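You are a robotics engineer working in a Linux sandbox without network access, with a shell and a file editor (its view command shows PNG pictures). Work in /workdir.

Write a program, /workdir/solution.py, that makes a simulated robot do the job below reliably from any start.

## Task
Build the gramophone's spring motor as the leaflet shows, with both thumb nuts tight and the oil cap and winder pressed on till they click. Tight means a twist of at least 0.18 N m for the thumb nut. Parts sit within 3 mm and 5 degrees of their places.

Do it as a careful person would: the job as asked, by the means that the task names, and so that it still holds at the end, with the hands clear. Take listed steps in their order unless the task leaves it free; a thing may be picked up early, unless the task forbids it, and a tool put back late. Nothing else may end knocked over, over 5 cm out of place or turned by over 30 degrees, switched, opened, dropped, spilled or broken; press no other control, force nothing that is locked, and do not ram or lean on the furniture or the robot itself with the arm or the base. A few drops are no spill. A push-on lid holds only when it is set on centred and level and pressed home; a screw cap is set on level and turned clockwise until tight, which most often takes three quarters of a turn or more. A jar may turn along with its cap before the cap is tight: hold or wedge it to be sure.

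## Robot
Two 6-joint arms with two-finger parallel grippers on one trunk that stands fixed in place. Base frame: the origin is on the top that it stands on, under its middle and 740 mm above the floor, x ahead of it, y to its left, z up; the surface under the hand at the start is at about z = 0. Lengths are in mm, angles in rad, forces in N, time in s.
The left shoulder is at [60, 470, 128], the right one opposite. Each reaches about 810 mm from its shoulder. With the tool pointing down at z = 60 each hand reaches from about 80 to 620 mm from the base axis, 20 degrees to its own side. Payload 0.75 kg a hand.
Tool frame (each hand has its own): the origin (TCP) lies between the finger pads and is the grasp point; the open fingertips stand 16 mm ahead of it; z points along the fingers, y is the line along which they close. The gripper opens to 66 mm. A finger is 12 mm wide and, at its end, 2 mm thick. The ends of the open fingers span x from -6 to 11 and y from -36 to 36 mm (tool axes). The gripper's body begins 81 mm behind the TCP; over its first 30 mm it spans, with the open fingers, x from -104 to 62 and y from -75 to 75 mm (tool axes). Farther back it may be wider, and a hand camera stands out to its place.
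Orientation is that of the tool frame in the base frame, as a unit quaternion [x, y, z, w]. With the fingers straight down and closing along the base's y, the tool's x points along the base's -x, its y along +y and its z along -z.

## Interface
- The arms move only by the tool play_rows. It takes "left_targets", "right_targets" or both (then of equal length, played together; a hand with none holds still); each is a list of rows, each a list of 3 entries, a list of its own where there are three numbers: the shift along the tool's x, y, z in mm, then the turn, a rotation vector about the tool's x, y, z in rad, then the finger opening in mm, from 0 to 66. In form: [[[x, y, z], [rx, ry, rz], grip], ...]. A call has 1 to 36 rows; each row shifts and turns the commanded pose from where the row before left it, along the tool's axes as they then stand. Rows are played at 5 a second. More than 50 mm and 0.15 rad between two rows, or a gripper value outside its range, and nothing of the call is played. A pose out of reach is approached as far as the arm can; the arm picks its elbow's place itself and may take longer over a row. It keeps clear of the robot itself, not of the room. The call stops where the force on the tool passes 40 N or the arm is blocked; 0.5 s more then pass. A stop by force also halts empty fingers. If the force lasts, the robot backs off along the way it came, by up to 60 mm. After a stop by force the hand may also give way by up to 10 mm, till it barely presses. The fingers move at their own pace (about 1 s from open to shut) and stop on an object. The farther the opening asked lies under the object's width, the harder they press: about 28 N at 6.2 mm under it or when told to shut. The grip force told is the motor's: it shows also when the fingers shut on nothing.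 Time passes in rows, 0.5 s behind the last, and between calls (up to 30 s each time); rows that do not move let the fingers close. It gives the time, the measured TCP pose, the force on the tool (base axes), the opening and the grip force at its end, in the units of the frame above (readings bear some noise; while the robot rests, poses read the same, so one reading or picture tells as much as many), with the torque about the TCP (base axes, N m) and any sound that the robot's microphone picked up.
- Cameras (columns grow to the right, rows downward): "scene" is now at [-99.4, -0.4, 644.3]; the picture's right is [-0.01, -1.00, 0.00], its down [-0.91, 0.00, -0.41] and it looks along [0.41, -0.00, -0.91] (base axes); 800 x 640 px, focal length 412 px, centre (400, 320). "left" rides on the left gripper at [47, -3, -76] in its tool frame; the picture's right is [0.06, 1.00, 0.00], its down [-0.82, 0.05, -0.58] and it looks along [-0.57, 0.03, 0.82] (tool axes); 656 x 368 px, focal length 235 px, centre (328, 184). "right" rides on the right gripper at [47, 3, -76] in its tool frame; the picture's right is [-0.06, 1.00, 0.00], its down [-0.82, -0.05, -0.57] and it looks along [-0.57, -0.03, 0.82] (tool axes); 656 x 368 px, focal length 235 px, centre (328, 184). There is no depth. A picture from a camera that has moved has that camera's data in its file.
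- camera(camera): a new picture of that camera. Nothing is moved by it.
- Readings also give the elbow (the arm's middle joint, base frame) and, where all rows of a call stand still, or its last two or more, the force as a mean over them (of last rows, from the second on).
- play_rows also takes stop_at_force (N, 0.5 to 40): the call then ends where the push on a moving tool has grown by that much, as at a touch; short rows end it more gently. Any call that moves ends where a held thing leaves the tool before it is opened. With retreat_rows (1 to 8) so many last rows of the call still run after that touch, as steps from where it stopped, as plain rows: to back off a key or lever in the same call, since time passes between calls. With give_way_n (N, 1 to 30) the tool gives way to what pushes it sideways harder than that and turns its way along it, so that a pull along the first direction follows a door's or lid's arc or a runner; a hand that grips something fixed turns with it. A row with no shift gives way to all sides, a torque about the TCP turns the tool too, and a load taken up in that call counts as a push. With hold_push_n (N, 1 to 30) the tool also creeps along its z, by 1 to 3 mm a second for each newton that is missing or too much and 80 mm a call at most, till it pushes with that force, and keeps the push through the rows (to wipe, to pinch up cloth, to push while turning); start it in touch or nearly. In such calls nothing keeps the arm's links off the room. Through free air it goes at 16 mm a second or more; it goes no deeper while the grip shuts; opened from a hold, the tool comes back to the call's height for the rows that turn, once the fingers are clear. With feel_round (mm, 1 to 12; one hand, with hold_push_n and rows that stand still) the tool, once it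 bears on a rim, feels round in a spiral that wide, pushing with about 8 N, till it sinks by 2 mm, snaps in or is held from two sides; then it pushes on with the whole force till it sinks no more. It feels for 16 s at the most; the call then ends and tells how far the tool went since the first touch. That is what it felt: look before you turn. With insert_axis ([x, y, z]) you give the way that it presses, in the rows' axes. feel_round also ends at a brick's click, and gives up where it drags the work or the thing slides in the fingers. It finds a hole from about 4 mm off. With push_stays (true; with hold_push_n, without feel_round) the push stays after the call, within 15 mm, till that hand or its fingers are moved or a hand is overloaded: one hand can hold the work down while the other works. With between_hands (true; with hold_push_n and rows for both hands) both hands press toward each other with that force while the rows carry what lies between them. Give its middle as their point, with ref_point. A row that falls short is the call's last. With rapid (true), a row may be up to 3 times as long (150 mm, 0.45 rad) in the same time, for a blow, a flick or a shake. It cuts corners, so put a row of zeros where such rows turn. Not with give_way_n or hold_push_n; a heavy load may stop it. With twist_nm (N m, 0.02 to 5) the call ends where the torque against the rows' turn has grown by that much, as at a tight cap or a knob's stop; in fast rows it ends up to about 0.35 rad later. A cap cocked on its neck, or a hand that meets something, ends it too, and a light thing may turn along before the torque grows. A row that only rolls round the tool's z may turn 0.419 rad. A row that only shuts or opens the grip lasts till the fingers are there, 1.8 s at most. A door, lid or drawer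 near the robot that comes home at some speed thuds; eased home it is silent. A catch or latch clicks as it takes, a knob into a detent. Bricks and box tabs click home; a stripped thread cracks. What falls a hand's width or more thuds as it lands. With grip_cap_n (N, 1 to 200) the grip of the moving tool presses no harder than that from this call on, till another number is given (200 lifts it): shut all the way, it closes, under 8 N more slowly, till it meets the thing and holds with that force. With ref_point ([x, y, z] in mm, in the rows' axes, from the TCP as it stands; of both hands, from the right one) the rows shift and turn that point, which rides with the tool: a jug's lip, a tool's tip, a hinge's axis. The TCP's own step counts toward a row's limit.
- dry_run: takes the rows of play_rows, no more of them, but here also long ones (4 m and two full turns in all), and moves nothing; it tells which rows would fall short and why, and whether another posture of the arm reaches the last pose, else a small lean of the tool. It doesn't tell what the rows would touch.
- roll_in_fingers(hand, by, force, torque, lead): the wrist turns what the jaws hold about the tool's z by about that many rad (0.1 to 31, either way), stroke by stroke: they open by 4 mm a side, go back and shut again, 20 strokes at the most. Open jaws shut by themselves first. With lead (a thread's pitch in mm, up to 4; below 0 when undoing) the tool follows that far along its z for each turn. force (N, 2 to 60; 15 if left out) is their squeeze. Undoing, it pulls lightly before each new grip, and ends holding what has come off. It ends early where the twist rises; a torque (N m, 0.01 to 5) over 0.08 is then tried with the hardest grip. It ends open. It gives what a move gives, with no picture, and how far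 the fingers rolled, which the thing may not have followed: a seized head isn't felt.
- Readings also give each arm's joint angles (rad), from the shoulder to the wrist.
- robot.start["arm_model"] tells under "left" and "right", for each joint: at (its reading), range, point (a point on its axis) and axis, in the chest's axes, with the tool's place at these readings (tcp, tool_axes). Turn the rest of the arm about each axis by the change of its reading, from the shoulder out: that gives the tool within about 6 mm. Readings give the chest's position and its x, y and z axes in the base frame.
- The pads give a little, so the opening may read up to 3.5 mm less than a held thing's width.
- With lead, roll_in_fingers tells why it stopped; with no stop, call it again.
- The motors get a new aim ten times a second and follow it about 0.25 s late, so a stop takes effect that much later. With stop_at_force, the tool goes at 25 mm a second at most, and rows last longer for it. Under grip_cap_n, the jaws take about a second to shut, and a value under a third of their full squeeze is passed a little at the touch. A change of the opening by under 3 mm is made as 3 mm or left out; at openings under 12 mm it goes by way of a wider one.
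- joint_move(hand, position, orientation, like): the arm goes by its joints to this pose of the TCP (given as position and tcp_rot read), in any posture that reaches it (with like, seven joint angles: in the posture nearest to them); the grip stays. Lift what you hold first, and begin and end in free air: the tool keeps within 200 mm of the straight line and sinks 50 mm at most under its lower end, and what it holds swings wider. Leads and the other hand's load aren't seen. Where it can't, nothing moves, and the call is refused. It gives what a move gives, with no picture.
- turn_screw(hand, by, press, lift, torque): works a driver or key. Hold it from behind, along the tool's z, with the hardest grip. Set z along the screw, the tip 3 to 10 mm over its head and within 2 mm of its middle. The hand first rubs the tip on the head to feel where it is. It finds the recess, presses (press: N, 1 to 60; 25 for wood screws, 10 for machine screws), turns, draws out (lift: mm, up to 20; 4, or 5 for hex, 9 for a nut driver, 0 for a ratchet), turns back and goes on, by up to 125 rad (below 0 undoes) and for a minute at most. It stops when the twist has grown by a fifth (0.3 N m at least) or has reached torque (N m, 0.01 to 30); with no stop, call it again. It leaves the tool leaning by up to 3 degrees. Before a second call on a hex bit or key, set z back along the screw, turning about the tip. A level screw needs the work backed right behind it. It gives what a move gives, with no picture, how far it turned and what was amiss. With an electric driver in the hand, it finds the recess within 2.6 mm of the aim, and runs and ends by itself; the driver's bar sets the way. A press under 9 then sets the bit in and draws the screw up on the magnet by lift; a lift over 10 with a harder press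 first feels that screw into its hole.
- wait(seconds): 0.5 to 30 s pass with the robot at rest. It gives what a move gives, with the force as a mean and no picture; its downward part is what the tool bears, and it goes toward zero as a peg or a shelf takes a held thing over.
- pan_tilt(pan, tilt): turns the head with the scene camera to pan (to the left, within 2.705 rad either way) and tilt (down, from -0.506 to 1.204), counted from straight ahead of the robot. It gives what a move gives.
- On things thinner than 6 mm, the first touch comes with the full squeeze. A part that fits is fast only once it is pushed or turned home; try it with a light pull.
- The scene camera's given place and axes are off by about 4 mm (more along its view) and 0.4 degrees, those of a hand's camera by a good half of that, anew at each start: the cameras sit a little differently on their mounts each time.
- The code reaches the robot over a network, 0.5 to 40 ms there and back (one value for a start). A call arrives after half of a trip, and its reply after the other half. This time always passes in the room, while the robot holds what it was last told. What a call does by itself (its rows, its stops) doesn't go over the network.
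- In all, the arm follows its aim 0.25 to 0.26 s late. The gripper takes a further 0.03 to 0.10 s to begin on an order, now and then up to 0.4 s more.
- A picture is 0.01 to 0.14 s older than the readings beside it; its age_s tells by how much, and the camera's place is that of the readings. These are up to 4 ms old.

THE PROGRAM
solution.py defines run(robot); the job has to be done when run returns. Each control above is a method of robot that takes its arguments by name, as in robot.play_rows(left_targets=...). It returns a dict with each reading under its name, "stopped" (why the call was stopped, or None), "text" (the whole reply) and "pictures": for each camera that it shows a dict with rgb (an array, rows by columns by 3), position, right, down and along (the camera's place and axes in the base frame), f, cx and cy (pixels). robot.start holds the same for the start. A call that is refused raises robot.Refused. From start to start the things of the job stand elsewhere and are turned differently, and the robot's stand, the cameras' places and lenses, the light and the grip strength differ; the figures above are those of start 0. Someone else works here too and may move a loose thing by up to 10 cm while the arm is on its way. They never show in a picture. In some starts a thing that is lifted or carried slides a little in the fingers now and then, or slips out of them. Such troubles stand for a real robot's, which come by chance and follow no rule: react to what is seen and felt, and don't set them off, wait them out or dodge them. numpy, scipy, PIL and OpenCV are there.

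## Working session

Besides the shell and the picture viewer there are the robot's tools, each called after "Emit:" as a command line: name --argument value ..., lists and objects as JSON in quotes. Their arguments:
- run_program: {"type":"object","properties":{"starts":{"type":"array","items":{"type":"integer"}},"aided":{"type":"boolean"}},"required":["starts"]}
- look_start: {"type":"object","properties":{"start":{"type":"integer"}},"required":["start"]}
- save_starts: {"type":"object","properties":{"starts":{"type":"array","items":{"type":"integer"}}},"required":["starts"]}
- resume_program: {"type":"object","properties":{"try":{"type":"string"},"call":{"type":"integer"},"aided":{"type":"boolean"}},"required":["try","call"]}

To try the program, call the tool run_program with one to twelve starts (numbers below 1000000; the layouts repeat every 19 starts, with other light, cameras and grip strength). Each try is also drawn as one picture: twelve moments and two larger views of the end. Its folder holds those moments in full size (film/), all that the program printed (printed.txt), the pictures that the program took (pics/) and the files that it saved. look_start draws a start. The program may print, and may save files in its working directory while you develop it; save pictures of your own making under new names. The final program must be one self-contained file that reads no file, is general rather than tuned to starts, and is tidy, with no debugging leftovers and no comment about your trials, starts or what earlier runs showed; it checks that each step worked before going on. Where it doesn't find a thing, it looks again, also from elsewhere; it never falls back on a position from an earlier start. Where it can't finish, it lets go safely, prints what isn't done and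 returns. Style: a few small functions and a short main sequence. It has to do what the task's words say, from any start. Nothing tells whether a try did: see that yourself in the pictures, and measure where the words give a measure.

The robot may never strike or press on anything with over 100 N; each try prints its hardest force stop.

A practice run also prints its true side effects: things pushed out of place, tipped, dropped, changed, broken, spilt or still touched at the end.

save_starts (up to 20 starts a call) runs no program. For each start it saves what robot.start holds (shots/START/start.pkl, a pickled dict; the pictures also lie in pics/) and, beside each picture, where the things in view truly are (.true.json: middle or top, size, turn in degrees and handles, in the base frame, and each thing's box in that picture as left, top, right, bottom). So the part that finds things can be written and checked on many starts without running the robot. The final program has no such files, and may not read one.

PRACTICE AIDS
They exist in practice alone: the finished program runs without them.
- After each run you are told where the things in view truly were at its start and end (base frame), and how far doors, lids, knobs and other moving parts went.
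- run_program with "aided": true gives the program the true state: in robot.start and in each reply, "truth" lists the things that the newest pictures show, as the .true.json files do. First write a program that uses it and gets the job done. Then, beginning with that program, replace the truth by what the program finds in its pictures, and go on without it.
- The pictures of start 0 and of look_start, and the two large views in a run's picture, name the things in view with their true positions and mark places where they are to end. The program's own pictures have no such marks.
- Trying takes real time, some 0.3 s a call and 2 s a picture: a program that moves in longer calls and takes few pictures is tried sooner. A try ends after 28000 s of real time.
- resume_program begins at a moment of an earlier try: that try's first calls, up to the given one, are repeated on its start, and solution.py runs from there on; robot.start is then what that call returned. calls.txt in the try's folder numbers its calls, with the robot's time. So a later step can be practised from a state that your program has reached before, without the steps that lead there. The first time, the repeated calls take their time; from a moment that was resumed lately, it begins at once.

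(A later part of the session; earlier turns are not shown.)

```bash
cd /workdir && cat core.py
```

```text
from collections import namedtuple

import cv2
import numpy as np
from scipy.optimize import linear_sum_assignment
from scipy.spatial.transform import Rotation

inv = np.linalg.inv
norm = np.linalg.norm
X, Y, Z = np.eye(3)
LOG, PICS = [], []  #dev
def note(*a):  #dev
    LOG.append(' '.join(str(np.round(x, 2 if np.ndim(x) == 0 else 1)) if isinstance(x, (float, np.floating, np.ndarray)) else str(x) for x in a))  #dev


class Setback(Exception):
    """A step didn't go as planned."""


# ---------------------------------------------------------------- geometry

def pose(position=(0, 0, 0), turn=(0, 0, 0)):
    """A 4x4 pose from a position and a rotation vector."""
    T = np.eye(4)
    T[:3, :3] = cv2.Rodrigues(np.array(turn, float))[0]
    T[:3, 3] = position
    return T


def turn_of(T):
    return Rotation.from_matrix(T[:3, :3]).as_rotvec()


def twist(x):
    return pose(x[:3], x[3:])


def twist_of(T):
    return np.r_[T[:3, 3], turn_of(T)]


def gap(a, b):
    """Shift and turn, in world axes, that lead from pose a to pose b."""
    return np.r_[b[:3, 3] - a[:3, 3], turn_of(b @ inv(a))]


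def moved(T, shift=(0, 0, 0), turn=(0, 0, 0)):
    """T shifted, and turned about its own origin, in world axes."""
    out = pose(turn=turn) @ T
    out[:3, 3] = T[:3, 3] + shift
    return out


def between(a, b, step, turn_step=0.13):
    """Evenly spaced poses on the straight way from a to b, b included."""
    d = gap(a, b)
    n = int(np.ceil(max(norm(d[:3]) / step, norm(d[3:]) / turn_step, 1)))
    return [moved(a, d[:3] * i / n, d[3:] * i / n) for i in range(1, n + 1)]


def apply(T, points):
    return np.asarray(points) @ T[:3, :3].T + T[:3, 3]


def unit(v):
    return v / (norm(v, axis=-1, keepdims=True) + 1e-12)


def heading(v):
    return np.arctan2(v[1], v[0])


def wrap(angle):
    return (angle + np.pi) % (2 * np.pi) - np.pi


def minimise(misses, x, rounds=4):
    """Gauss-Newton steps that give little weight to stray misses."""
    for _ in range(rounds):
        r = misses(x)
        J = np.transpose([(misses(x + 1e-3 * e) - r) / 1e-3 for e in np.eye(len(x))])
        weight = 1 / np.sqrt(1 + (r / max(2, 2 * np.median(abs(r)))) ** 2)
        x = x - np.linalg.lstsq(J * weight[:, None], r * weight, rcond=None)[0]
    return x


def yaw_of(tool):
    """The heading along which a hand's camera looks."""
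    return heading(tool[:3, 1]) - np.pi / 2


def at_height(T, z):
    return moved(T, Z * (z - T[2, 3]))


def hand_down(position, yaw):
    """Tool pose with the fingers down and the camera looking along yaw."""
    return pose(position, Z * yaw) @ pose(turn=Y * np.pi)


# ---------------------------------------------------------------- outlines
# An outline is an array with a row for each edge point: position, tangent and polarity
# (+1 or -1: which side is the brighter; 0: either).

def line(a, b, polarity, spacing=2.0, span=(0.06, 0.94)):
    a, b = np.array(a, float), np.array(b, float)
    t = np.linspace(*span, max(3, int(norm(b - a) / spacing)))[:, None]
    return np.c_[a + (b - a) * t, np.tile([*unit(b - a), polarity], (len(t), 1))]


def circle(centre, radius, polarity):
    a = np.linspace(0, 2 * np.pi, int(np.clip(radius * 4, 20, 64)), endpoint=False)
    c, s = np.cos(a), np.sin(a)
    return np.c_[centre + radius * np.c_[c, s, 0 * a], -s, c, 0 * a, polarity + 0 * a]


def corners(x0, x1, y0, y1, z):
    return np.array([[x0, y0, z], [x1, y0, z], [x1, y1, z], [x0, y1, z]], float)


def sides(polygon):
    return zip(polygon, np.roll(polygon, -1, 0))


PLATE_TOP = 18.0
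LABEL = corners(-51.2, -32.8, -50.4, 50.4, PLATE_TOP + 0.4)
FINGER = np.array([[18.95, 24.96, -36.55], [8.93, 0.25, 15.75], [-0.98, -0.07, 14.92], [-31.33, 8.44, -67.47]])


def bed_outline(eye, rounding=3.0):
    """The bright label and the dark plate's rounded silhouette, but for sides that are seen against their own shadow."""
    edges = [line(a, b, -1) for a, b in sides(LABEL)]
    for a, b in sides(corners(rounding - 55, 55 - rounding, rounding - 115, 115 - rounding, PLATE_TOP - rounding)):
        outward = unit((a + b) * [1, 1, 0])
        if (eye - a) @ (outward - 0.15 * Z) < 0:
            wall = Z * (10 - 2 * rounding) * ((eye - a) @ outward > rounding)
            tangent = unit(np.cross(b - a, eye - a + wall))
            shift = rounding * tangent * np.sign(tangent @ outward) - wall
            edges.append(line(a + shift, b + shift, 1, 3.0, (0.03, 0.97)))
    return np.vstack(edges)


def finger_points(opening):
    return [(FINGER + Y * opening / 2) * [1, side, 1] for side in (1, -1)]


def finger_outline(opening):
    spans = (0.3, 0.93), (0.25, 0.8), (0.05, 0.85)
    return np.vstack([line(f[i], f[i + 1], side, 2.0, spans[i])
                      for side, f in zip((1, -1), finger_points(opening)) for i in range(3)])


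# ---------------------------------------------------------------- pictures

class View:
    """A picture, the pose of its camera, and which of its pixels are free to be used."""

    def __init__(self, picture, camera):
        self.rgb, self.f, self.camera = picture["rgb"], picture["f"], camera
        self.centre = np.array([picture["cx"], picture["cy"]]) - 0.5
        self.smooth = cv2.GaussianBlur(self.rgb.astype(np.float32), (0, 0), 0.7)
        self.free = np.zeros(self.rgb.shape[:2], np.uint8)
        self.free[1:-1, 1:-1] = 1
        self.maps = None

    def pixels(self, points):
        p = apply(inv(self.camera), points)
        return p[..., :2] / np.maximum(p[..., 2:], 5) * self.f + self.centre

    def hide(self, polygon, margin=2):
        polygon = np.int32(np.clip(polygon, -3000, 3000).round())
        cv2.fillPoly(self.free, [polygon], 0)
        cv2.polylines(self.free, [polygon], True, 0, 2 * margin)

    def sample(self, image, at):
        at = at.astype(np.float32)
        return cv2.remap(image, at[..., 0], at[..., 1], cv2.INTER_LINEAR)

    def traced(self, T, outline):
        """Pixels and pixel normals of an outline at pose T."""
        at = self.pixels(apply(T, outline[:, :3]))
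        along = unit(self.pixels(apply(T, outline[:, :3] + 0.1 * outline[:, 3:6])) - at)
        return at, along[:, ::-1] * [-1, 1]

    def contrast(self, at, normals, polarity):
        """Strength of the edge across each normal; nan where the picture isn't free."""
        step = self.sample(self.smooth, at + normals) - self.sample(self.smooth, at - normals)
        strength = np.where(polarity == 0, norm(step, axis=-1) / 1.5, polarity * step[..., :2].mean(-1))
        free = self.sample(self.free.astype(np.float32), at) > 0.99
        return np.where(free, strength, np.nan)

    def edges(self, T, outline, reach):
        """The best edge within reach of each outline point: pixels, normals and weights."""
        at, normals = self.traced(T, outline)
        s = np.arange(-reach - 2, reach + 2.1, 0.5)
        strength = self.contrast(at[:, None] + normals[:, None] * s[:, None], normals[:, None], outline[:, 6:])
        padded = np.nan_to_num(strength)
        peak = (padded >= np.roll(padded, 1, 1)) & (padded >= np.roll(padded, -1, 1))
        rating = peak * np.sqrt(np.maximum(padded, 0)) * np.exp(-0.5 * (s / reach) ** 2)
        best = rating[:, 4:-4].argmax(1) + 4
        rows = np.arange(len(at))
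        near = strength[rows[:, None], best[:, None] + np.arange(-2, 3)]
        usable = np.isfinite(near).all(1) & (rating[rows, best] > 0)
        near = np.nan_to_num(near)
        hump = np.maximum(near - 0.6 * near[:, 2:3], 0)
        offset = s[best] + hump @ np.arange(-1, 1.1, 0.5) / (hump.sum(1) + 1e-9)
        weight = usable * np.clip((near[:, 2] - 4) / 16, 0, 1)
        return at + normals * offset[:, None], normals, weight, np.isfinite(strength[:, len(s) // 2])


def slide(view, T, outline, reach):
    """T, shifted across the line of sight to where the outline best meets the picture's edges."""
    points = outline(apply(inv(T), view.camera[:3, 3]))
    at, normals = view.traced(T, points)
    s = np.linspace(-reach, reach, 2 * int(reach / 1.5) + 1)
    shifts = np.stack(np.meshgrid(s, s), -1).reshape(-1, 2)
    strength = view.contrast(at[:, None] + shifts, normals[:, None], points[:, 6:])
    best = shifts[np.clip(np.nan_to_num(strength, nan=8), 0, 30).sum(0).argmax()]
    depth = np.median(apply(inv(view.camera) @ T, points[:, :3])[:, 2])
    return moved(T, view.camera[:3, :2] @ best * depth / view.f)


def fit(view, prior, outline, spread, reaches=(6, 4, 3, 2, 2), start=None):
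    """Fits an outline to the picture. Gives its pose, the information gained and the share of it found."""
    stiffness = np.diag(1 / np.array(spread, float) ** 2)
    T = prior if start is None else start
    for reach in reaches:
        points = outline(apply(inv(T), view.camera[:3, 3]))
        targets, normals, weight, visible = view.edges(T, points, reach)
        for softness in (0.6, 0.4, 0.25, 0.25):
            local = inv(view.camera) @ T
            p = apply(local, points[:, :3])
            p[:, 2] = np.maximum(p[:, 2], 5)
            miss = ((p[:, :2] / p[:, 2:] * view.f + view.centre - targets) * normals).sum(1)
            g = np.c_[normals, -(normals * p[:, :2]).sum(1) / p[:, 2]] * view.f / p[:, 2:] @ local[:3, :3]
            J = np.c_[g, np.cross(points[:, :3], g)]
            w = weight / (1 + (miss / (reach * softness * 1.5)) ** 2) ** 2 / (0.5 * reach) ** 2
            information = J.T @ (J * w[:, None])
            pull = J.T @ (w * miss) + stiffness @ twist_of(inv(prior) @ T)
            T = T @ twist(-np.linalg.solve(information + stiffness, pull))
    found = (weight * (abs(miss) < 1)).sum() / max(visible.sum(), 0.2 * len(points))
    return T, information, found


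# ---------------------------------------------------------------- the arms

JOINTS = [0, 1, 3, 4, 5, 6]


def reading_pose(reply, side):
    return pose(reply[side + "_position"], Rotation.from_quat(reply[side + "_tcp_rot"]).as_rotvec())


def camera_pose(picture):
    T = pose(picture["position"])
    T[:3, :3] = Rotation.from_matrix(np.c_[picture["right"], picture["down"], picture["along"]]).as_matrix()
    return T


class Arm:
    """One arm with its hand camera. Poses are true ones: the joints' zero errors are taken out."""

    def __init__(self, robot, side):
        self.robot, self.side = robot, side
        model, chest = robot.start["arm_model"][side], np.array(robot.start["chest position"])
        self.home = np.array(model["at"])[JOINTS]
        self.points = np.array(model["point"])[JOINTS] + chest
        self.axes = unit(np.array(model["axis"])[JOINTS])
        self.limits = np.array(model["range"])[JOINTS]
        self.tool = pose(model["tcp"] + chest, Rotation.from_matrix(np.transpose(model["tool_axes"])).as_rotvec())
        self.shoulder = self.points[1]
        self.sign = np.sign(self.shoulder[1])
        self.mount = inv(reading_pose(robot.start, side)) @ camera_pose(robot.start["pictures"][side])
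        self.zero = np.zeros(6)
        self.held, self.hold, self.width, self.rest = None, None, None, None
        self.sounds, self.elbow_room = "", 25.0
        self.read(robot.start)
        self.aim, self.grip = self.q + self.friction(self.q)[0], 66.0

    def chain(self, q):
        """Tool pose and Jacobian at true joint angles q."""
        T, axes, points = np.eye(4), [], []
        for axis, point, angle in zip(self.axes, self.points, q - self.home):
            axes.append(T[:3, :3] @ axis)
            points.append(apply(T, point))
            turn = pose(turn=axis * angle)
            turn[:3, 3] = point - turn[:3, :3] @ point
            T = T @ turn
        T = T @ self.tool
        return T, np.vstack([np.cross(axes, T[:3, 3] - points).T, np.transpose(axes)])

    def solve(self, goal, q=None):
        """True joint angles for a pose, near q or else in the plainest posture; None if it is out of reach."""
        if q is None:
            outward = unit((apply(goal, -200 * Z) - self.shoulder) * [1, 1, 0])
            pitch = np.arctan2(goal[:3, 2] @ outward, -goal[2, 2])
            swing, roll = self.sign * np.array([-heading(outward), wrap(yaw_of(goal) - heading(outward))])
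            q = np.array([swing, 0.1, 1.6, 0, 1.44 - pitch, roll])
        for _ in range(25):
            T, J = self.chain(q)
            miss = gap(T, goal)
            if norm(miss * [1, 1, 1, 200, 200, 200]) < 0.01:
                inside = (q > self.limits[:, 0] + 0.05) & (q < self.limits[:, 1] - 0.05)
                return q if inside.all() else None
            change = np.linalg.lstsq(J, miss, rcond=None)[0]
            q = q + change / max(1, abs(change).max() / 0.3)
        return None

    def elbow_fits(self, q):
        """Whether the elbow, which swings out behind the shoulder when the hand is near, keeps within its room."""
        swing, lift = (pose(turn=axis * angle) for axis, angle in zip(self.axes[:2], q - self.home))
        return self.sign * apply(swing @ lift, self.points[2] - self.shoulder)[1] < self.elbow_room

    def friction(self, q):
        """Middle and half width of the band within which a joint's aim can lie without moving it."""
        load = norm((self.chain(q)[0][:3, 3] - self.shoulder)[:2]) / 490
        return np.array([[0, -19.5 * load, -4.5, 0, 0, 0], [3, 15.5 * load, 5, 4, 4, 4]]) / 1000

    def read(self, reply):
        q = np.array(reply[self.side + "_joint angles"])[JOINTS]
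        T, J = self.chain(q)
        miss = reply[self.side + "_position"] - T[:3, 3]
        self.q = q + J[:3].T @ np.linalg.solve(J[:3] @ J[:3].T + 200 ** 2 * np.eye(3), miss)
        self.opening = reply[self.side + "_opening"]
        self.sounds += str(reply.get("heard") or "")
        self.force = np.array(reply[self.side + "_contact_force"])  #dev
        self.reply = reply  #dev
        if reply.get("heard"): note('HEARD', reply["heard"])  #dev

    @property
    def pose(self):
        return self.chain(self.q + self.zero)[0]

    def aim_for(self, q, change):
        """The aim that brings the joints to true angles q when they get there by the given change."""
        middle, half = self.friction(q)
        return q - self.zero + middle + half * np.clip(change / 0.002, -1, 1)

    def sync(self, aim=None):
        """Gives the motors an absolute aim, by default the present pose, so that rows start from a known one."""
        self.aim = self.aim_for(self.q + self.zero, 0) if aim is None else aim
        T = self.chain(self.aim)[0]
        try:
            self.read(self.robot.joint_move(
                hand=self.side, position=T[:3, 3].tolist(), like=np.insert(self.aim, 2, 0).tolist(),
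                orientation=Rotation.from_matrix(T[:3, :3]).as_quat().tolist()))
        except self.robot.Refused:
            note('sync refused')  #dev
            self.aim = self.q

    def rows(self, aims, step, turn_step):
        poses = [self.chain(self.aim)[0]]
        for aim in aims:
            poses += between(poses[-1], self.chain(aim)[0], step, turn_step)
        steps = [inv(a) @ b for a, b in zip(poses, poses[1:])]
        return [[s[:3, 3].tolist(), turn_of(s).tolist(), self.grip] for s in steps]

    def call(self, rows, **options):
        """Plays rows. Gives why they were stopped, if they were."""
        try:
            reply = self.robot.play_rows(**{self.side + "_targets": rows}, **options)
        except self.robot.Refused as refusal:
            raise Setback(refusal) from refusal
        self.read(reply)
        return reply["stopped"]

    def play(self, aims, **options):
        """Plays joint aims, as the motors count them."""
        rows = self.rows(aims, 48, 0.145)
        for i in range(0, len(rows), 36):
            stopped = self.call(rows[i:i + 36], **options)
            if stopped:
                self.sync()
                raise Setback(stopped)
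        self.aim = aims[-1]

    def push(self, force, seconds, **options):
        """Lets the tool creep along its fingers until it presses with a force."""
        self.call([[[0, 0, 0], [0, 0, 0], self.grip]] * int(5 * seconds), hold_push_n=force, **options)
        note('   push', force, self.pose[:3, 3], self.force, str(self.reply['stopped'])[30:90])  #dev

    def roll(self, angle, **options):
        """Rolls the hand alone, clockwise as seen along its fingers. Gives why it was stopped, if it was."""
        count = int(abs(angle) / 0.41) + 1
        stopped = self.call([[[0, 0, 0], [0, 0, angle / count], self.grip]] * count, **options)
        self.aim = self.aim - np.eye(6)[5] * self.sign * angle
        if stopped:
            self.sync(np.r_[self.aim[:5], self.q[5]])
        return stopped

    def twist(self, readings=4):
        """The mean torque with which the held thing resists a clockwise turn about the upright."""
        torques = [self.robot.wait(seconds=0.5)[self.side + "_wrist_torque"][2] for _ in range(readings)]
        self.last_twist = np.mean(torques)  #dev
        return np.mean(torques)

    def allows(self, path):
        """Whether the arm can follow a path of true joint angles without meeting the robot itself."""
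        picks = np.unique(np.linspace(0, len(path) - 1, 30).round().astype(int))
        rows = self.rows([path[i] - self.zero for i in picks], 999, 9)
        return "short" not in self.robot.dry_run(**{self.side + "_targets": rows})["text"]

    def straight(self, q, goals, step=30):
        """The joints' path from q along straight lines through the goals; None if it leaves the reach."""
        path = [q]
        for goal in goals:
            for waypoint in between(self.chain(path[-1])[0], goal, step):
                path.append(self.solve(waypoint, path[-1]))
                if path[-1] is None:
                    return None
        return path

    def sweep(self, a, b):
        """The path on which all joints turn evenly from a to b."""
        speed = np.max([abs(self.chain(q)[1] @ (b - a)) / [30, 30, 30, 0.1, 0.1, 0.1] for q in (a, b)])
        return list(np.linspace(a, b, int(speed) + 2))

    def follow(self, path):
        self.play([self.aim_for(b, b - a) for a, b in zip(path, path[1:])])

    def move(self, goal, step=30):
        path = self.straight(self.q + self.zero, [goal], step)
        if path is None:
            raise Setback("a pose is out of the arm's reach")
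        self.follow(path)

    def settle(self, goal, point=(0, 0, 0), lateral=0.6, vertical=1.5, tries=12):
        """Brings a point of the tool to where the goal has it; small sideways misses are left to the light joints."""
        goal, extra = goal @ pose(point), np.zeros(6)
        for _ in range(tries):
            T, J = self.chain(self.q + self.zero)
            J[:3] += np.cross(J[3:].T, T[:3, :3] @ point).T
            miss = gap(T @ pose(point), goal)
            coarse = abs(miss[2]) > vertical or norm(miss[3:]) > 0.02
            if not coarse and norm(miss[:2]) < lateral:
                break
            joints = [0, 1, 2, 3, 4, 5] if coarse else [0, 3, 4]
            weights = np.array([1, 1, coarse, 60, 60, 60])
            wanted = np.zeros(6)
            wanted[joints] = np.linalg.lstsq(J[:, joints] * weights[:, None], miss * weights, rcond=None)[0]
            wanted *= abs(wanted) * (norm(J[:3], axis=0) + 50) > (0.7 if coarse else 0.3)
            extra, before = np.where(extra * wanted > 0, extra, 0), self.q
            self.play([self.aim_for(self.q + self.zero + wanted, wanted * 99) + extra])
            extra += (abs(self.q - before) < 0.4 * abs(wanted)) * np.sign(wanted) * 0.0015
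        if _ == tries - 1: note('settle gave up', miss[:3])  #dev

    def sink(self, depth):
        """Lowers the tool by the shoulder alone, so that the other joints stay as they have settled."""
        lever = -self.chain(self.q + self.zero)[1][2, 1]
        aim = self.aim.copy()
        aim[1] = self.q[1] + self.friction(self.q)[:, 1].sum()
        self.play([aim + np.eye(6)[1] * d / lever for d in np.linspace(0, depth, int(depth / 4) + 2)[1:]])

    def set_grip(self, opening, force=200):
        self.grip = float(np.clip(opening, 0, 66))
        self.play([self.aim], grip_cap_n=force)

    def look(self):
        """The hand camera's picture, without the fingers."""
        reply, tool = self.robot.camera(camera=self.side), self.pose
        view = View(reply["pictures"][self.side], tool @ self.mount)
        for a, b, c, d in (view.pixels(apply(tool, f)) for f in finger_points(self.opening)):
            knuckle = a + (b - a) * 0.25
            edge = knuckle + (knuckle - view.centre) * [9, 0]
            view.hide(np.array([d, c, b, knuckle, edge, [edge[0], d[1] + 99]]))
        PICS.append(dict(tag=str(LOG[-1:])[:60], side=self.side, rgb=view.rgb, camera=view.camera, tool=self.pose, q=self.q, opening=self.opening, truth=reply.get('truth'), free=view.free.copy(), hold=self.hold, held=self.held))  #dev
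        LOG.append(f'   #{len(PICS) - 1}')  #dev
        return view

    def find_fingers(self):
        """Corrects the camera's place on the hand by the fingers that it sees."""
        view = View(self.robot.camera(camera=self.side)["pictures"][self.side], self.mount)
        T, _, found = fit(view, np.eye(4), lambda eye: finger_outline(self.opening),
                          [3, 3, 3, 0.003, 0.003, 0.003], (14, 10, 6, 4, 2, 2))
        if found > 0.5:
            self.mount = inv(T) @ self.mount
        note('fingers', found, T[:3, 3])  #dev
```

```bash
cd /workdir && ls runs | tail -30 && ls runs/027_start106 && grep -n "twist_nm" runs/027_start106/calls.txt | cut -c1-260 | head -60
```

```text
025_start59
025_start60
025_start61
025_start72
026_start61
027_start100
027_start101
027_start102
027_start103
027_start104
027_start105
027_start106
027_start107
027_start108
027_start109
027_start110
027_start111
028_start102
029_start60
030_start60
031_start102
031_start106
031_start107
031_start112
031_start113
031_start114
031_start115
031_start116
031_start117
031_start118
calls.txt
film
film.png
pics
printed.txt
solution.py
```

```bash
cd /workdir && wc -l runs/027_start1*/calls.txt && sed -n 640,760p runs/027_start106/calls.txt | cut -c1-170
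```

```text
  1070 runs/027_start100/calls.txt
  1353 runs/027_start101/calls.txt
   682 runs/027_start102/calls.txt
  1070 runs/027_start103/calls.txt
  1242 runs/027_start104/calls.txt
  1212 runs/027_start105/calls.txt
  1434 runs/027_start106/calls.txt
  2337 runs/027_start107/calls.txt
  1320 runs/027_start108/calls.txt
  1317 runs/027_start109/calls.txt
  1113 runs/027_start110/calls.txt
  1020 runs/027_start111/calls.txt
 15170 total
640 717.3 s play_rows
641 717.5 s dry_run
642 720.7 s play_rows
643 721.4 s joint_move
644 722.7 s play_rows
645 723.5 s play_rows
646 724.8 s play_rows
647 725.5 s joint_move
648 726.5 s play_rows
649 727.6 s play_rows
650 728.9 s play_rows
651 729.0 s dry_run
652 733.1 s play_rows
653 733.8 s joint_move
654 734.6 s play_rows
655 734.6 s camera
656 738.3 s dry_run
657 742.5 s play_rows
658 743.2 s joint_move
659 744.3 s play_rows
660 744.3 s camera
661 746.0 s play_rows
662 746.0 s camera
663 746.9 s play_rows
664 747.6 s play_rows
665 748.8 s play_rows
666 750.9 s play_rows
667 751.6 s joint_move
668 752.4 s play_rows
669 753.1 s play_rows
670 753.8 s play_rows
671 754.5 s play_rows
672 755.3 s play_rows
673 756.0 s play_rows
674 756.7 s play_rows
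675 757.5 s play_rows
676 757.5 s camera
677 758.8 s play_rows
678 759.9 s play_rows
679 761.2 s play_rows
680 761.3 s dry_run
681 763.0 s play_rows
682 763.8 s joint_move
683 764.7 s play_rows
684 764.7 s camera
685 765.8 s play_rows
686 767.2 s play_rows
687 767.2 s camera
688 768.3 s play_rows
689 769.4 s play_rows
690 770.3 s play_rows
691 770.4 s camera
692 771.5 s play_rows
693 773.6 s play_rows
694 774.5 s play_rows
695 775.7 s play_rows
696 777.0 s play_rows
697 781.1 s play_rows
698 782.1 s play_rows
699 785.4 s play_rows
700 786.1 s play_rows
701 787.4 s play_rows
702 790.8 s play_rows
703 791.7 s play_rows
704 795.0 s play_rows
705 795.8 s play_rows
706 797.3 s play_rows
707 800.6 s play_rows
708 801.5 s play_rows
709 804.9 s play_rows
710 805.6 s play_rows
711 806.9 s play_rows
712 811.0 s play_rows
713 812.0 s play_rows
714 815.3 s play_rows
715 816.1 s play_rows
716 817.4 s play_rows
717 822.8 s play_rows
718 823.7 s play_rows
719 827.0 s play_rows
720 827.8 s play_rows
721 829.3 s play_rows
722 834.6 s play_rows
723 835.5 s play_rows
724 839.1 s play_rows
725 839.8 s play_rows
726 840.5 s play_rows
727 841.9 s play_rows
728 846.4 s play_rows
729 847.1 s joint_move
730 848.0 s play_rows
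731 850.9 s play_rows
732 851.7 s play_rows
733 852.6 s play_rows
734 853.3 s play_rows
735 854.4 s wait
736 855.4 s wait
737 856.4 s wait
738 857.4 s wait
739 858.1 s play_rows
740 859.1 s wait
741 860.1 s wait
742 861.2 s wait
743 862.2 s wait
744 862.9 s play_rows
745 863.9 s wait
746 864.9 s wait
747 866.0 s wait
748 867.0 s wait
749 867.7 s play_rows
750 868.7 s wait
751 869.7 s wait
752 870.8 s wait
753 871.8 s wait
754 872.5 s play_rows
755 873.5 s wait
756 874.5 s wait
757 875.5 s wait
758 876.6 s wait
759 877.3 s play_rows
760 878.3 s wait
```

```bash
cd /workdir && python3 - <<'E'
L=[l.split() for l in open('runs/027_start106/calls.txt')]
prev=0;out=[]
for l in L:
    try: i=int(l[0]); t=float(l[1])
    except: continue
    if 760<=i<=1010: out.append(f"{i}:{l[3][:2]}{t-prev:.1f}")
    prev=t
print(' '.join(out))
E
cat runs/027_start106/printed.txt | head -20
```

```text
760:wa1.0 761:wa1.0 762:wa1.0 763:wa1.1 764:pl0.7 765:wa1.0 766:wa1.0 767:wa1.0 768:wa1.0 769:pl0.8 770:wa1.0 771:wa1.0 772:wa1.0 773:wa1.0 774:pl0.7 775:wa1.1 776:wa1.0 777:wa1.0 778:wa1.0 779:pl0.7 780:wa1.1 781:wa1.0 782:wa1.0 783:wa1.0 784:pl0.9 785:wa1.1 786:wa1.0 787:wa1.0 788:wa1.0 789:pl0.7 790:wa1.0 791:wa1.0 792:wa1.1 793:wa1.0 794:pl0.7 795:wa1.0 796:wa1.0 797:wa1.1 798:wa1.0 799:pl0.7 800:wa1.0 801:wa1.0 802:wa1.1 803:wa1.0 804:pl0.9 805:pl1.1 806:pl0.7 807:pl1.4 808:pl0.9 809:jo0.7 810:pl0.9 811:pl0.7 812:pl0.8 813:pl0.9 814:pl0.7 815:wa1.0 816:wa1.1 817:wa1.0 818:wa1.0 819:pl0.7 820:wa1.0 821:wa1.1 822:wa1.0 823:wa1.0 824:pl0.9 825:pl1.1 826:pl1.0 827:dr0.0 828:pl3.7 829:jo0.8 830:pl0.7 831:ca0.0 832:dr2.5 833:pl2.9 834:jo0.7 835:pl1.2 836:ca0.0 837:pl1.5 838:ca0.0 839:pl1.3 840:pl2.1 841:jo0.7 842:pl0.8 843:pl0.8 844:ca0.0 845:pl1.3 846:pl1.1 847:pl1.4 848:dr0.0 849:pl2.1 850:jo0.8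 851:pl0.9 852:ca0.0 853:pl1.3 854:pl0.7 855:pl0.8 856:pl0.7 857:pl0.7 858:pl0.9 859:pl1.4 860:ca0.0 861:pl1.1 862:pl1.1 863:pl0.9 864:ca0.0 865:pl0.9 866:pl1.7 867:pl1.0 868:pl0.7 869:pl1.1 870:pl1.3 871:pl3.4 872:pl0.9 873:pl3.4 874:pl0.7 875:pl0.8 876:pl1.1 877:pl3.3 878:pl0.9 879:pl3.4 880:pl0.7 881:pl1.3 882:pl3.4 883:pl0.9 884:pl3.3 885:pl0.7 886:pl0.7 887:pl0.8 888:pl0.7 889:pl1.3 890:pl4.6 891:pl0.9 892:pl3.3 893:pl0.8 894:pl0.7 895:pl1.3 896:pl4.9 897:pl1.0 898:pl3.3 899:pl0.7 900:pl1.4 901:pl4.9 902:pl0.9 903:pl3.3 904:pl0.8 905:pl1.3 906:pl5.2 907:jo0.7 908:pl1.0 909:pl2.9 910:pl0.7 911:pl0.8 912:pl0.9 913:pl0.7 914:wa1.0 915:wa1.1 916:wa1.0 917:wa1.0 918:pl0.7 919:wa1.0 920:wa1.1 921:wa1.0 922:wa1.0 923:pl0.7 924:wa1.0 925:wa1.0 926:wa1.1 927:wa1.0 928:pl0.8 929:wa1.0 930:wa1.0 931:wa1.0 932:wa1.1 933:pl0.7 934:wa1.0 935:wa1.0 936:wa1.0 937:wa1.1 938:pl0.7 939:wa1.0 940:wa1.0 941:wa1.0 942:wa1.0 943:pl0.8 944:wa1.0 945:wa1.0 946:wa1.0 947:wa1.0 948:pl0.8 949:wa1.0 950:wa1.0 951:wa1.0 952:wa1.0 953:pl0.7 954:wa1.1 955:wa1.0 956:wa1.0 957:wa1.0 958:pl0.7 959:wa1.0 960:wa1.1 961:wa1.0 962:wa1.0 963:pl0.7 964:wa1.0 965:wa1.1 966:wa1.0 967:wa1.0 968:pl0.7 969:wa1.0 970:wa1.1 971:wa1.0 972:wa1.0 973:pl0.7 974:wa1.0 975:wa1.0 976:wa1.1 977:wa1.0 978:pl0.7 979:wa1.0 980:wa1.0 981:wa1.0 982:wa1.1 983:pl0.9 984:pl1.1 985:pl0.7 986:pl1.4 987:pl1.1 988:jo0.7 989:pl1.0 990:pl0.9 991:pl0.9 992:pl0.7 993:wa1.1 994:wa1.0 995:wa1.0 996:wa1.0 997:pl0.7 998:wa1.0 999:wa1.1 1000:wa1.0 1001:wa1.0 1002:pl0.7 1003:wa1.0 1004:wa1.1 1005:wa1.0 1006:wa1.0 1007:pl0.7 1008:wa1.0 1009:wa1.1 1010:wa1.0
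The spring motor is built.
```

```bash
cd /workdir && python3 - <<'E'
L=[l.split() for l in open('runs/027_start106/calls.txt')]
prev=0;out=[]
for l in L:
    try: i=int(l[0]); t=float(l[1])
    except: continue
    if 1010<i<=1300 and l[3][:2]!='wa': out.append(f"{i}:{l[3][:2]}{t-prev:.1f}")
    prev=t
print(' '.join(out))
E
for s in 100 101 103 104 105 106 108 109 110 111; do echo $s $(grep -c wait runs/027_start$s/calls.txt); done; grep -h "twist" runs/031_*/log.txt | cut -c1-120
```

```text
1012:pl0.7 1017:pl0.7 1022:pl0.7 1027:pl0.7 1032:pl0.8 1037:pl0.8 1042:pl0.8 1047:pl0.8 1052:pl0.7 1057:pl0.7 1062:pl0.9 1063:pl1.2 1064:pl0.7 1065:pl1.3 1066:pl2.0 1067:jo0.8 1068:pl1.1 1069:pl1.3 1070:pl0.7 1071:pl1.0 1072:pl0.7 1077:pl1.0 1082:pl0.7 1087:pl0.8 1092:pl0.8 1097:pl0.8 1102:pl0.8 1107:pl0.8 1112:pl0.7 1117:pl0.7 1122:pl0.7 1127:pl0.7 1132:pl0.7 1137:pl1.2 1138:jo0.8 1143:pl1.2 1144:pl1.2 1145:pl0.7 1146:pl0.7 1147:pl1.4 1148:pl2.0 1149:jo0.7 1150:pl1.6 1151:pl1.4 1152:pl0.9 1153:pl0.7 1158:pl0.7 1163:pl0.7 1168:pl0.7 1173:pl0.7 1178:pl0.7 1183:pl0.8 1188:pl0.8 1193:pl1.2 1194:jo0.7 1199:pl0.7 1204:pl0.8 1209:pl0.8 1214:pl0.7 1219:pl0.7 1224:pl1.3 1225:pl1.0 1226:pl0.7 1227:pl0.7 1228:pl0.7 1229:pl1.6 1230:jo0.7 1231:pl1.4 1232:pl0.8 1233:pl0.7 1234:jo1.3 1235:pl0.9 1236:pl0.9 1237:pl1.0 1238:dr0.0 1239:pl7.8 1240:pl1.7 1241:jo0.7 1242:pl0.8 1243:ca0.0 1244:dr3.1 1245:pl3.7 1246:jo0.8 1247:pl0.9 1248:ca0.0 1249:ca0.1 1250:pl1.1 1251:pl1.9 1252:pl0.7 1253:pl1.1 1254:pl0.8 1255:pl1.5 1256:pl0.9 1257:jo0.7 1258:pl1.0 1259:pl0.9 1260:pl0.7 1261:pl0.9 1262:pl0.8 1267:pl0.8 1272:pl0.7 1277:pl0.9 1278:pl1.2 1279:pl0.9 1280:dr0.0 1281:pl7.8 1282:pl1.3 1283:jo0.7 1284:pl0.9 1285:ca0.0 1286:dr2.7 1287:pl2.1 1288:jo0.8 1289:pl1.1 1290:ca0.0 1291:pl1.6 1292:ca0.0 1293:pl1.6 1294:pl0.7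 1295:ca0.0 1296:pl1.3 1297:pl1.2 1298:pl1.3 1299:dr0.1 1300:pl4.7
100 84
101 272
103 72
104 144
105 212
106 300
108 136
109 252
110 112
111 128
   twist 6 0.32 24.7 [-0.9 -0.2 95.5]
   twist 7 0.3 24.7 [ 0.7  0.6 96.7]
   twist 6 0.29 24.7 [-0.6  0.1 95.2]
   twist 7 0.34 24.8 [-0.5 -0.1 96.3]
   twist 7 0.3 24.8 [-0.   0.  96.7]
   twist 6 0.3 24.8 [ 0.3  0.4 97.8]
   twist 7 0.31 24.8 [-0.1 -0.2 95.1]
   twist 6 0.29 24.8 [-0.6 -0.1 97. ]
   twist 6 0.28 24.6 [-0.1 -0.5 98.8]
   twist 6 0.33 24.6 [-0.1  0.2 96.4]
   twist 7 0.3 24.8 [ 0.6  1.6 97.2]
   twist 7 0.29 24.6 [-0.8 -0.3 96.7]
   twist 8 0.29 25.2 [-0.9 -0.8 97.4]
   twist 7 0.3 24.8 [ 0.1  0.1 96.3]
   twist 6 0.29 24.6 [-0.1  0.3 95.6]
   twist 6 0.29 24.6 [-0.5 -0.2 97.6]
   twist 6 0.32 24.6 [-0.1  0.2 96.7]
   twist 9 0.32 24.6 [-1.5 -0.2 96.7]
   twist 7 0.34 24.8 [-0.1  0.6 95.5]
   twist 7 0.3 24.8 [ 0.7  0.6 96.6]
```

```bash
cd /workdir && cat > solution.py <<'E'
import numpy as np
def run(robot):
    side='right'
    def nuts():
        r=robot.camera(camera='scene')
        return [(t['centre'],t.get('turn')) for t in r.get('truth') or [] if t['name']=='thumb nut']
    print(nuts())
    for i in range(26):
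        r=robot.play_rows(**{side+'_targets':[[[0,0,0],[0,0,0.06],0]]})
        ws=[robot.wait(seconds=0.5) for _ in range(4)]
        print(i,r['stopped'],np.round([w[side+'_wrist_torque'][2] for w in ws],2),ws[-1][side+'_contact_force'],ws[-1][side+'_opening'],ws[-1][side+'_finger_force'],ws[-1][side+'_joint angles'][6],ws[-1][side+'_position'],r.get('heard'), nuts() if i%5==4 else '')
E
```

```text
(no output)
```

Emit:
resume_program --try "027_start106" --call 912 --aided true

```text
start 106: the program ran to its end; ended at 1189 s after 136 calls; force stops 0; side effects: gm nut0 is still touched; picture: runs/032_start106/film.png
truly, at the start (base frame, mm): fibre wheel middle [40.0, 166.0, 19.0], turned 3.0 degrees; spring barrel middle [120.0, 320.0, 13.0], turned 143.0 degrees; brass wheel middle [225.0, 283.0, 20.0], turned 123.0 degrees; ratchet middle [176.0, 173.0, 8.0], turned -135.0 degrees; governor middle [342.0, 298.0, 20.0], turned -20.0 degrees; motor bridge middle [278.0, -251.0, 27.0], turned -70.0 degrees; pillar middle [414.0, -314.0, 21.0], turned 15.0 degrees; rubber cushion middle [290.0, -57.0, 5.0], turned 52.0 degrees; pillar middle [78.0, -209.0, 21.0], turned 6.0 degrees; rubber cushion middle [78.0, -346.0, 5.0], turned 73.0 degrees; turntable hub middle [110.0, 184.0, 9.0], turned -144.0 degrees; thumb nut middle [174.0, -281.0, 7.0], turned 110.0 degrees; thumb nut middle [-5.0, -167.0, 7.0], turned -175.0 degrees; oil cap middle [105.0, 74.0, 9.0], turned 159.0 degrees; winder middle [170.0, -377.0, 9.0], turned 125.0 degrees; bridge rest middle [278.0, -251.0, 11.0], turned -70.0 degrees
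truly, at the end (base frame, mm): fibre wheel middle [199.0, -23.0, 37.0], turned 8.0 degrees; spring barrel middle [199.0, 44.0, 31.0], turned 129.0 degrees; brass wheel middle [199.0, 9.0, 38.0], turned 77.0 degrees; governor middle [201.0, -53.0, 38.0], turned -85.0 degrees; motor bridge middle [199.0, 0.0, 64.0], turned -91.0 degrees; pillar middle [198.0, -91.0, 39.0], turned 67.0 degrees; pillar middle [200.0, 90.0, 39.0], turned -54.0 degrees; turntable hub middle [110.0, 184.0, 9.0], turned -144.0 degrees; thumb nut middle [198.0, -90.0, 84.0], turned 109.0 degrees; thumb nut middle [200.0, 90.0, 84.0], turned 78.0 degrees; oil cap middle [105.0, 74.0, 9.0], turned 159.0 degrees; winder middle [170.0, -377.0, 9.0], turned 125.0 degrees; motor bed middle [199.0, 0.0, 48.0], turned -91.0 degrees; bridge rest middle [278.0, -251.0, 11.0], turned -70.0 degrees; wheel board middle [280.0, 245.0, 13.0], turned -90.0 degrees; leaflet middle [526.0, 58.0, 133.0], turned -85.0 degrees
] 24.7 30.0 -2.634 [196.5, -79.0, 93.6] None 
3 None [0.22 0.16 0.18 0.17] [0.6, -0.5, 0.2] 24.7 29.6 -2.576 [196.6, -79.1, 93.6] None 
4 None [0.24 0.19 0.15 0.12] [1.6, 4.3, 0.9] 24.7 29.6 -2.515 [196.6, -79.2, 93.6] None [([200.0, -90.0, 84.0], None), ([200.0, 90.0, 84.0], None)]
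5 None [0.25 0.21 0.19 0.17] [0.9, 3.8, -0.1] 24.7 30.4 -2.459 [196.8, -79.1, 93.6] None 
6 None [0.22 0.22 0.18 0.18] [0.3, 0.4, 0.1] 24.8 30.2 -2.4 [196.7, -79.2, 93.8] None 
7 None [0.27 0.22 0.21 0.2 ] [1.8, 0.1, -0.3] 25.0 30.1 -2.335 [197.0, -79.2, 93.8] None 
8 None [0.07 0.09 0.06 0.07] [2.9, 5.9, -0.7] 24.8 30.2 -2.269 [198.3, -79.1, 93.8] None 
9 None [0.1  0.08 0.08 0.08] [3.7, 5.2, 0.4] 24.5 29.7 -2.206 [199.0, -79.2, 94.0] None [([200.0, -90.0, 84.0], None), ([200.0, 90.0, 84.0], None)]
10 None [0.19 0.16 0.16 0.18] [3.1, 2.4, -0.7] 24.3 30.3 -2.155 [199.5, -79.2, 94.0] None 
11 None [0.22 0.19 0.22 0.19] [2.5, 1.5, -0.6] 24.1 30.1 -2.1 [200.3, -79.4, 94.1] None 
12 None [0.2  0.2  0.14 0.15] [2.7, 2.3, -0.2] 24.1 30.0 -2.032 [200.8, -79.4, 94.0] None 
13 None [0.15 0.12 0.1  0.14] [2.8, 2.2, 0.6] 23.6 30.0 -1.972 [201.9, -79.7, 94.1] None 
14 None [0.13 0.11 0.1  0.1 ] [2.5, 0.0, -0.6] 23.3 30.9 -1.911 [202.8, -80.2, 94.3] None [([200.0, -90.0, 84.0], None), ([200.0, 90.0, 84.0], None)]
15 None [-0.11 -0.07 -0.09 -0.1 ] [3.9, 1.1, 0.4] 22.3 30.6 -1.831 [203.6, -81.0, 94.0] None 
16 None [ 0.   -0.01  0.02 -0.01] [3.2, 1.0, -0.3] 21.8 29.9 -1.782 [204.4, -81.4, 94.0] None 
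17 None [0.12 0.13 0.13 0.1 ] [2.2, -0.6, 0.0] 21.2 29.9 -1.73 [205.3, -82.1, 93.9] None 
18 None [0.15 0.16 0.13 0.14] [3.7, -0.6, 0.2] 21.1 29.8 -1.681 [205.5, -82.5, 94.1] None 
19 stopped in row 1 (right hand): the held thing left the tool; the commanded pose is now the measured one [-0.02  0.   -0.01 -0.03] [-0.4, -1.0, 0.4] 0.0 23.7 -1.604 [212.9, -85.0, 94.4] None [([200.0, 90.0, 84.0], None)]
20 None [0.01 0.   0.01 0.03] [-1.1, -2.0, 0.1] 0.0 23.6 -1.55 [213.0, -84.4, 94.5] None 
21 None [0.04 0.04 0.   0.07] [0.0, -0.3, 1.1] 0.0 23.2 -1.492 [213.0, -84.8, 94.6] None 
22 None [0.05 0.02 0.01 0.04] [-1.2, -2.7, -1.0] 0.0 23.7 -1.429 [212.9, -85.2, 94.9] None 
23 None [-0.05 -0.05 -0.01 -0.01] [1.7, 2.3, -0.2] 0.0 22.8 -1.361 [213.2, -85.0, 94.7] None 
24 None [0.03 0.03 0.03 0.03] [1.8, 1.1, 1.2] 0.0 23.5 -1.311 [213.4, -85.1, 94.7] None [([198.0, -90.0, 84.0], None), ([200.0, 90.0, 84.0], None)]
25 None [ 0.04 -0.02  0.05  0.  ] [0.5, 1.4, 2.0] 0.0 23.2 -1.251 [213.8, -84.9, 94.6] None
```

```bash
cd /workdir && head -5 runs/032_start106/printed.txt | cut -c1-200; cat > solution.py <<'E'
import numpy as np
def run(robot):
    side='right'
    for i in range(9):
        r=robot.play_rows(**{side+'_targets':[[[0,0,0],[0,0,0.1],0]]})
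        ws=[r]+[robot.wait(seconds=0.5) for _ in range(1)]
        print(i,r['stopped'],np.round([w[side+'_wrist_torque'][2] for w in ws],2),ws[-1][side+'_contact_force'],ws[-1][side+'_opening'],ws[-1][side+'_joint angles'][6],ws[-1][side+'_position'],r.get('heard'),ws[-1]['t'])
    robot.play_rows(**{side+'_targets':[[[0,0,0],[0,0,0],40]]})
E
```

```text
[([200.0, 90.0, 84.0], None)]
0 None [0.13 0.09 0.12 0.1 ] [1.7, 3.2, -0.2] 24.7 29.4 -2.752 [196.4, -78.9, 93.6] None 
1 None [0.1  0.1  0.1  0.12] [1.7, 3.2, -0.9] 24.7 30.4 -2.697 [196.5, -79.0, 93.6] None 
2 None [0.15 0.17 0.12 0.13] [1.5, 2.0, 0.0] 24.7 30.0 -2.634 [196.5, -79.0, 93.6] None 
3 None [0.22 0.16 0.18 0.17] [0.6, -0.5, 0.2] 24.7 29.6 -2.576 [196.6, -79.1, 93.6] None 
```

Emit:
resume_program --try "027_start106" --call 912

```text
start 106: the program ran to its end; ended at 1080 s after 19 calls; force stops 0; side effects: none; picture: runs/033_start106/film.png
truly, at the start (base frame, mm): fibre wheel middle [40.0, 166.0, 19.0], turned 3.0 degrees; spring barrel middle [120.0, 320.0, 13.0], turned 143.0 degrees; brass wheel middle [225.0, 283.0, 20.0], turned 123.0 degrees; ratchet middle [176.0, 173.0, 8.0], turned -135.0 degrees; governor middle [342.0, 298.0, 20.0], turned -20.0 degrees; motor bridge middle [278.0, -251.0, 27.0], turned -70.0 degrees; pillar middle [414.0, -314.0, 21.0], turned 15.0 degrees; rubber cushion middle [290.0, -57.0, 5.0], turned 52.0 degrees; pillar middle [78.0, -209.0, 21.0], turned 6.0 degrees; rubber cushion middle [78.0, -346.0, 5.0], turned 73.0 degrees; turntable hub middle [110.0, 184.0, 9.0], turned -144.0 degrees; thumb nut middle [174.0, -281.0, 7.0], turned 110.0 degrees; thumb nut middle [-5.0, -167.0, 7.0], turned -175.0 degrees; oil cap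 middle [105.0, 74.0, 9.0], turned 159.0 degrees; winder middle [170.0, -377.0, 9.0], turned 125.0 degrees; bridge rest middle [278.0, -251.0, 11.0], turned -70.0 degrees
truly, at the end (base frame, mm): fibre wheel middle [200.0, -23.0, 37.0], turned 8.0 degrees; spring barrel middle [200.0, 45.0, 31.0], turned 129.0 degrees; brass wheel middle [200.0, 9.0, 38.0], turned 77.0 degrees; ratchet middle [200.0, 45.0, 51.0], turned -150.0 degrees; governor middle [203.0, -53.0, 38.0], turned -84.0 degrees; motor bridge middle [200.0, 0.0, 64.0], turned -90.0 degrees; pillar middle [200.0, -90.0, 39.0], turned 67.0 degrees; pillar middle [200.0, 90.0, 39.0], turned -54.0 degrees; rubber cushion middle [199.0, -90.0, 73.0], turned -23.0 degrees; turntable hub middle [110.0, 184.0, 9.0], turned -144.0 degrees; thumb nut middle [200.0, -90.0, 84.0], turned 112.0 degrees; thumb nut middle [200.0, 90.0, 84.0], turned 78.0 degrees; oil cap middle [105.0, 74.0, 9.0], turned 159.0 degrees; winder middle [170.0, -377.0, 9.0], turned 125.0 degrees; motor bed middle [200.0, 0.0, 48.0], turned -90.0 degrees; bridge rest middle [278.0, -251.0, 11.0], turned -70.0 degrees
0 None [0.17 0.12] [1.9, 6.4, 0.4] 24.7 -2.719 [196.4, -78.9, 93.6] None 1064.8
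1 None [0.21 0.17] [1.3, 3.9, 1.0] 24.7 -2.621 [196.5, -79.0, 93.6] None 1066.6
2 None [0.29 0.25] [1.0, 3.7, -0.2] 24.7 -2.525 [196.6, -79.1, 93.6] None 1068.3
3 None [0.37 0.22] [1.9, 5.1, 0.1] 24.8 -2.429 [196.6, -79.3, 93.4] None 1070.2
4 None [0.32 0.16] [1.8, 0.8, -0.4] 24.8 -2.321 [197.9, -79.0, 93.5] None 1071.9
5 None [0.11 0.08] [2.6, 5.2, 0.2] 24.3 -2.208 [199.5, -79.1, 93.8] None 1073.7
6 None [0.26 0.22] [2.9, 3.2, -0.3] 24.1 -2.126 [200.2, -79.3, 94.0] None 1075.4
7 None [0.15 0.13] [3.9, 3.7, 0.2] 23.6 -2.016 [201.7, -79.4, 93.8] None 1077.1
8 None [-0.13 -0.11] [5.2, 4.6, 0.1] 22.4 -1.89 [203.6, -80.4, 93.9] None 1078.9
```

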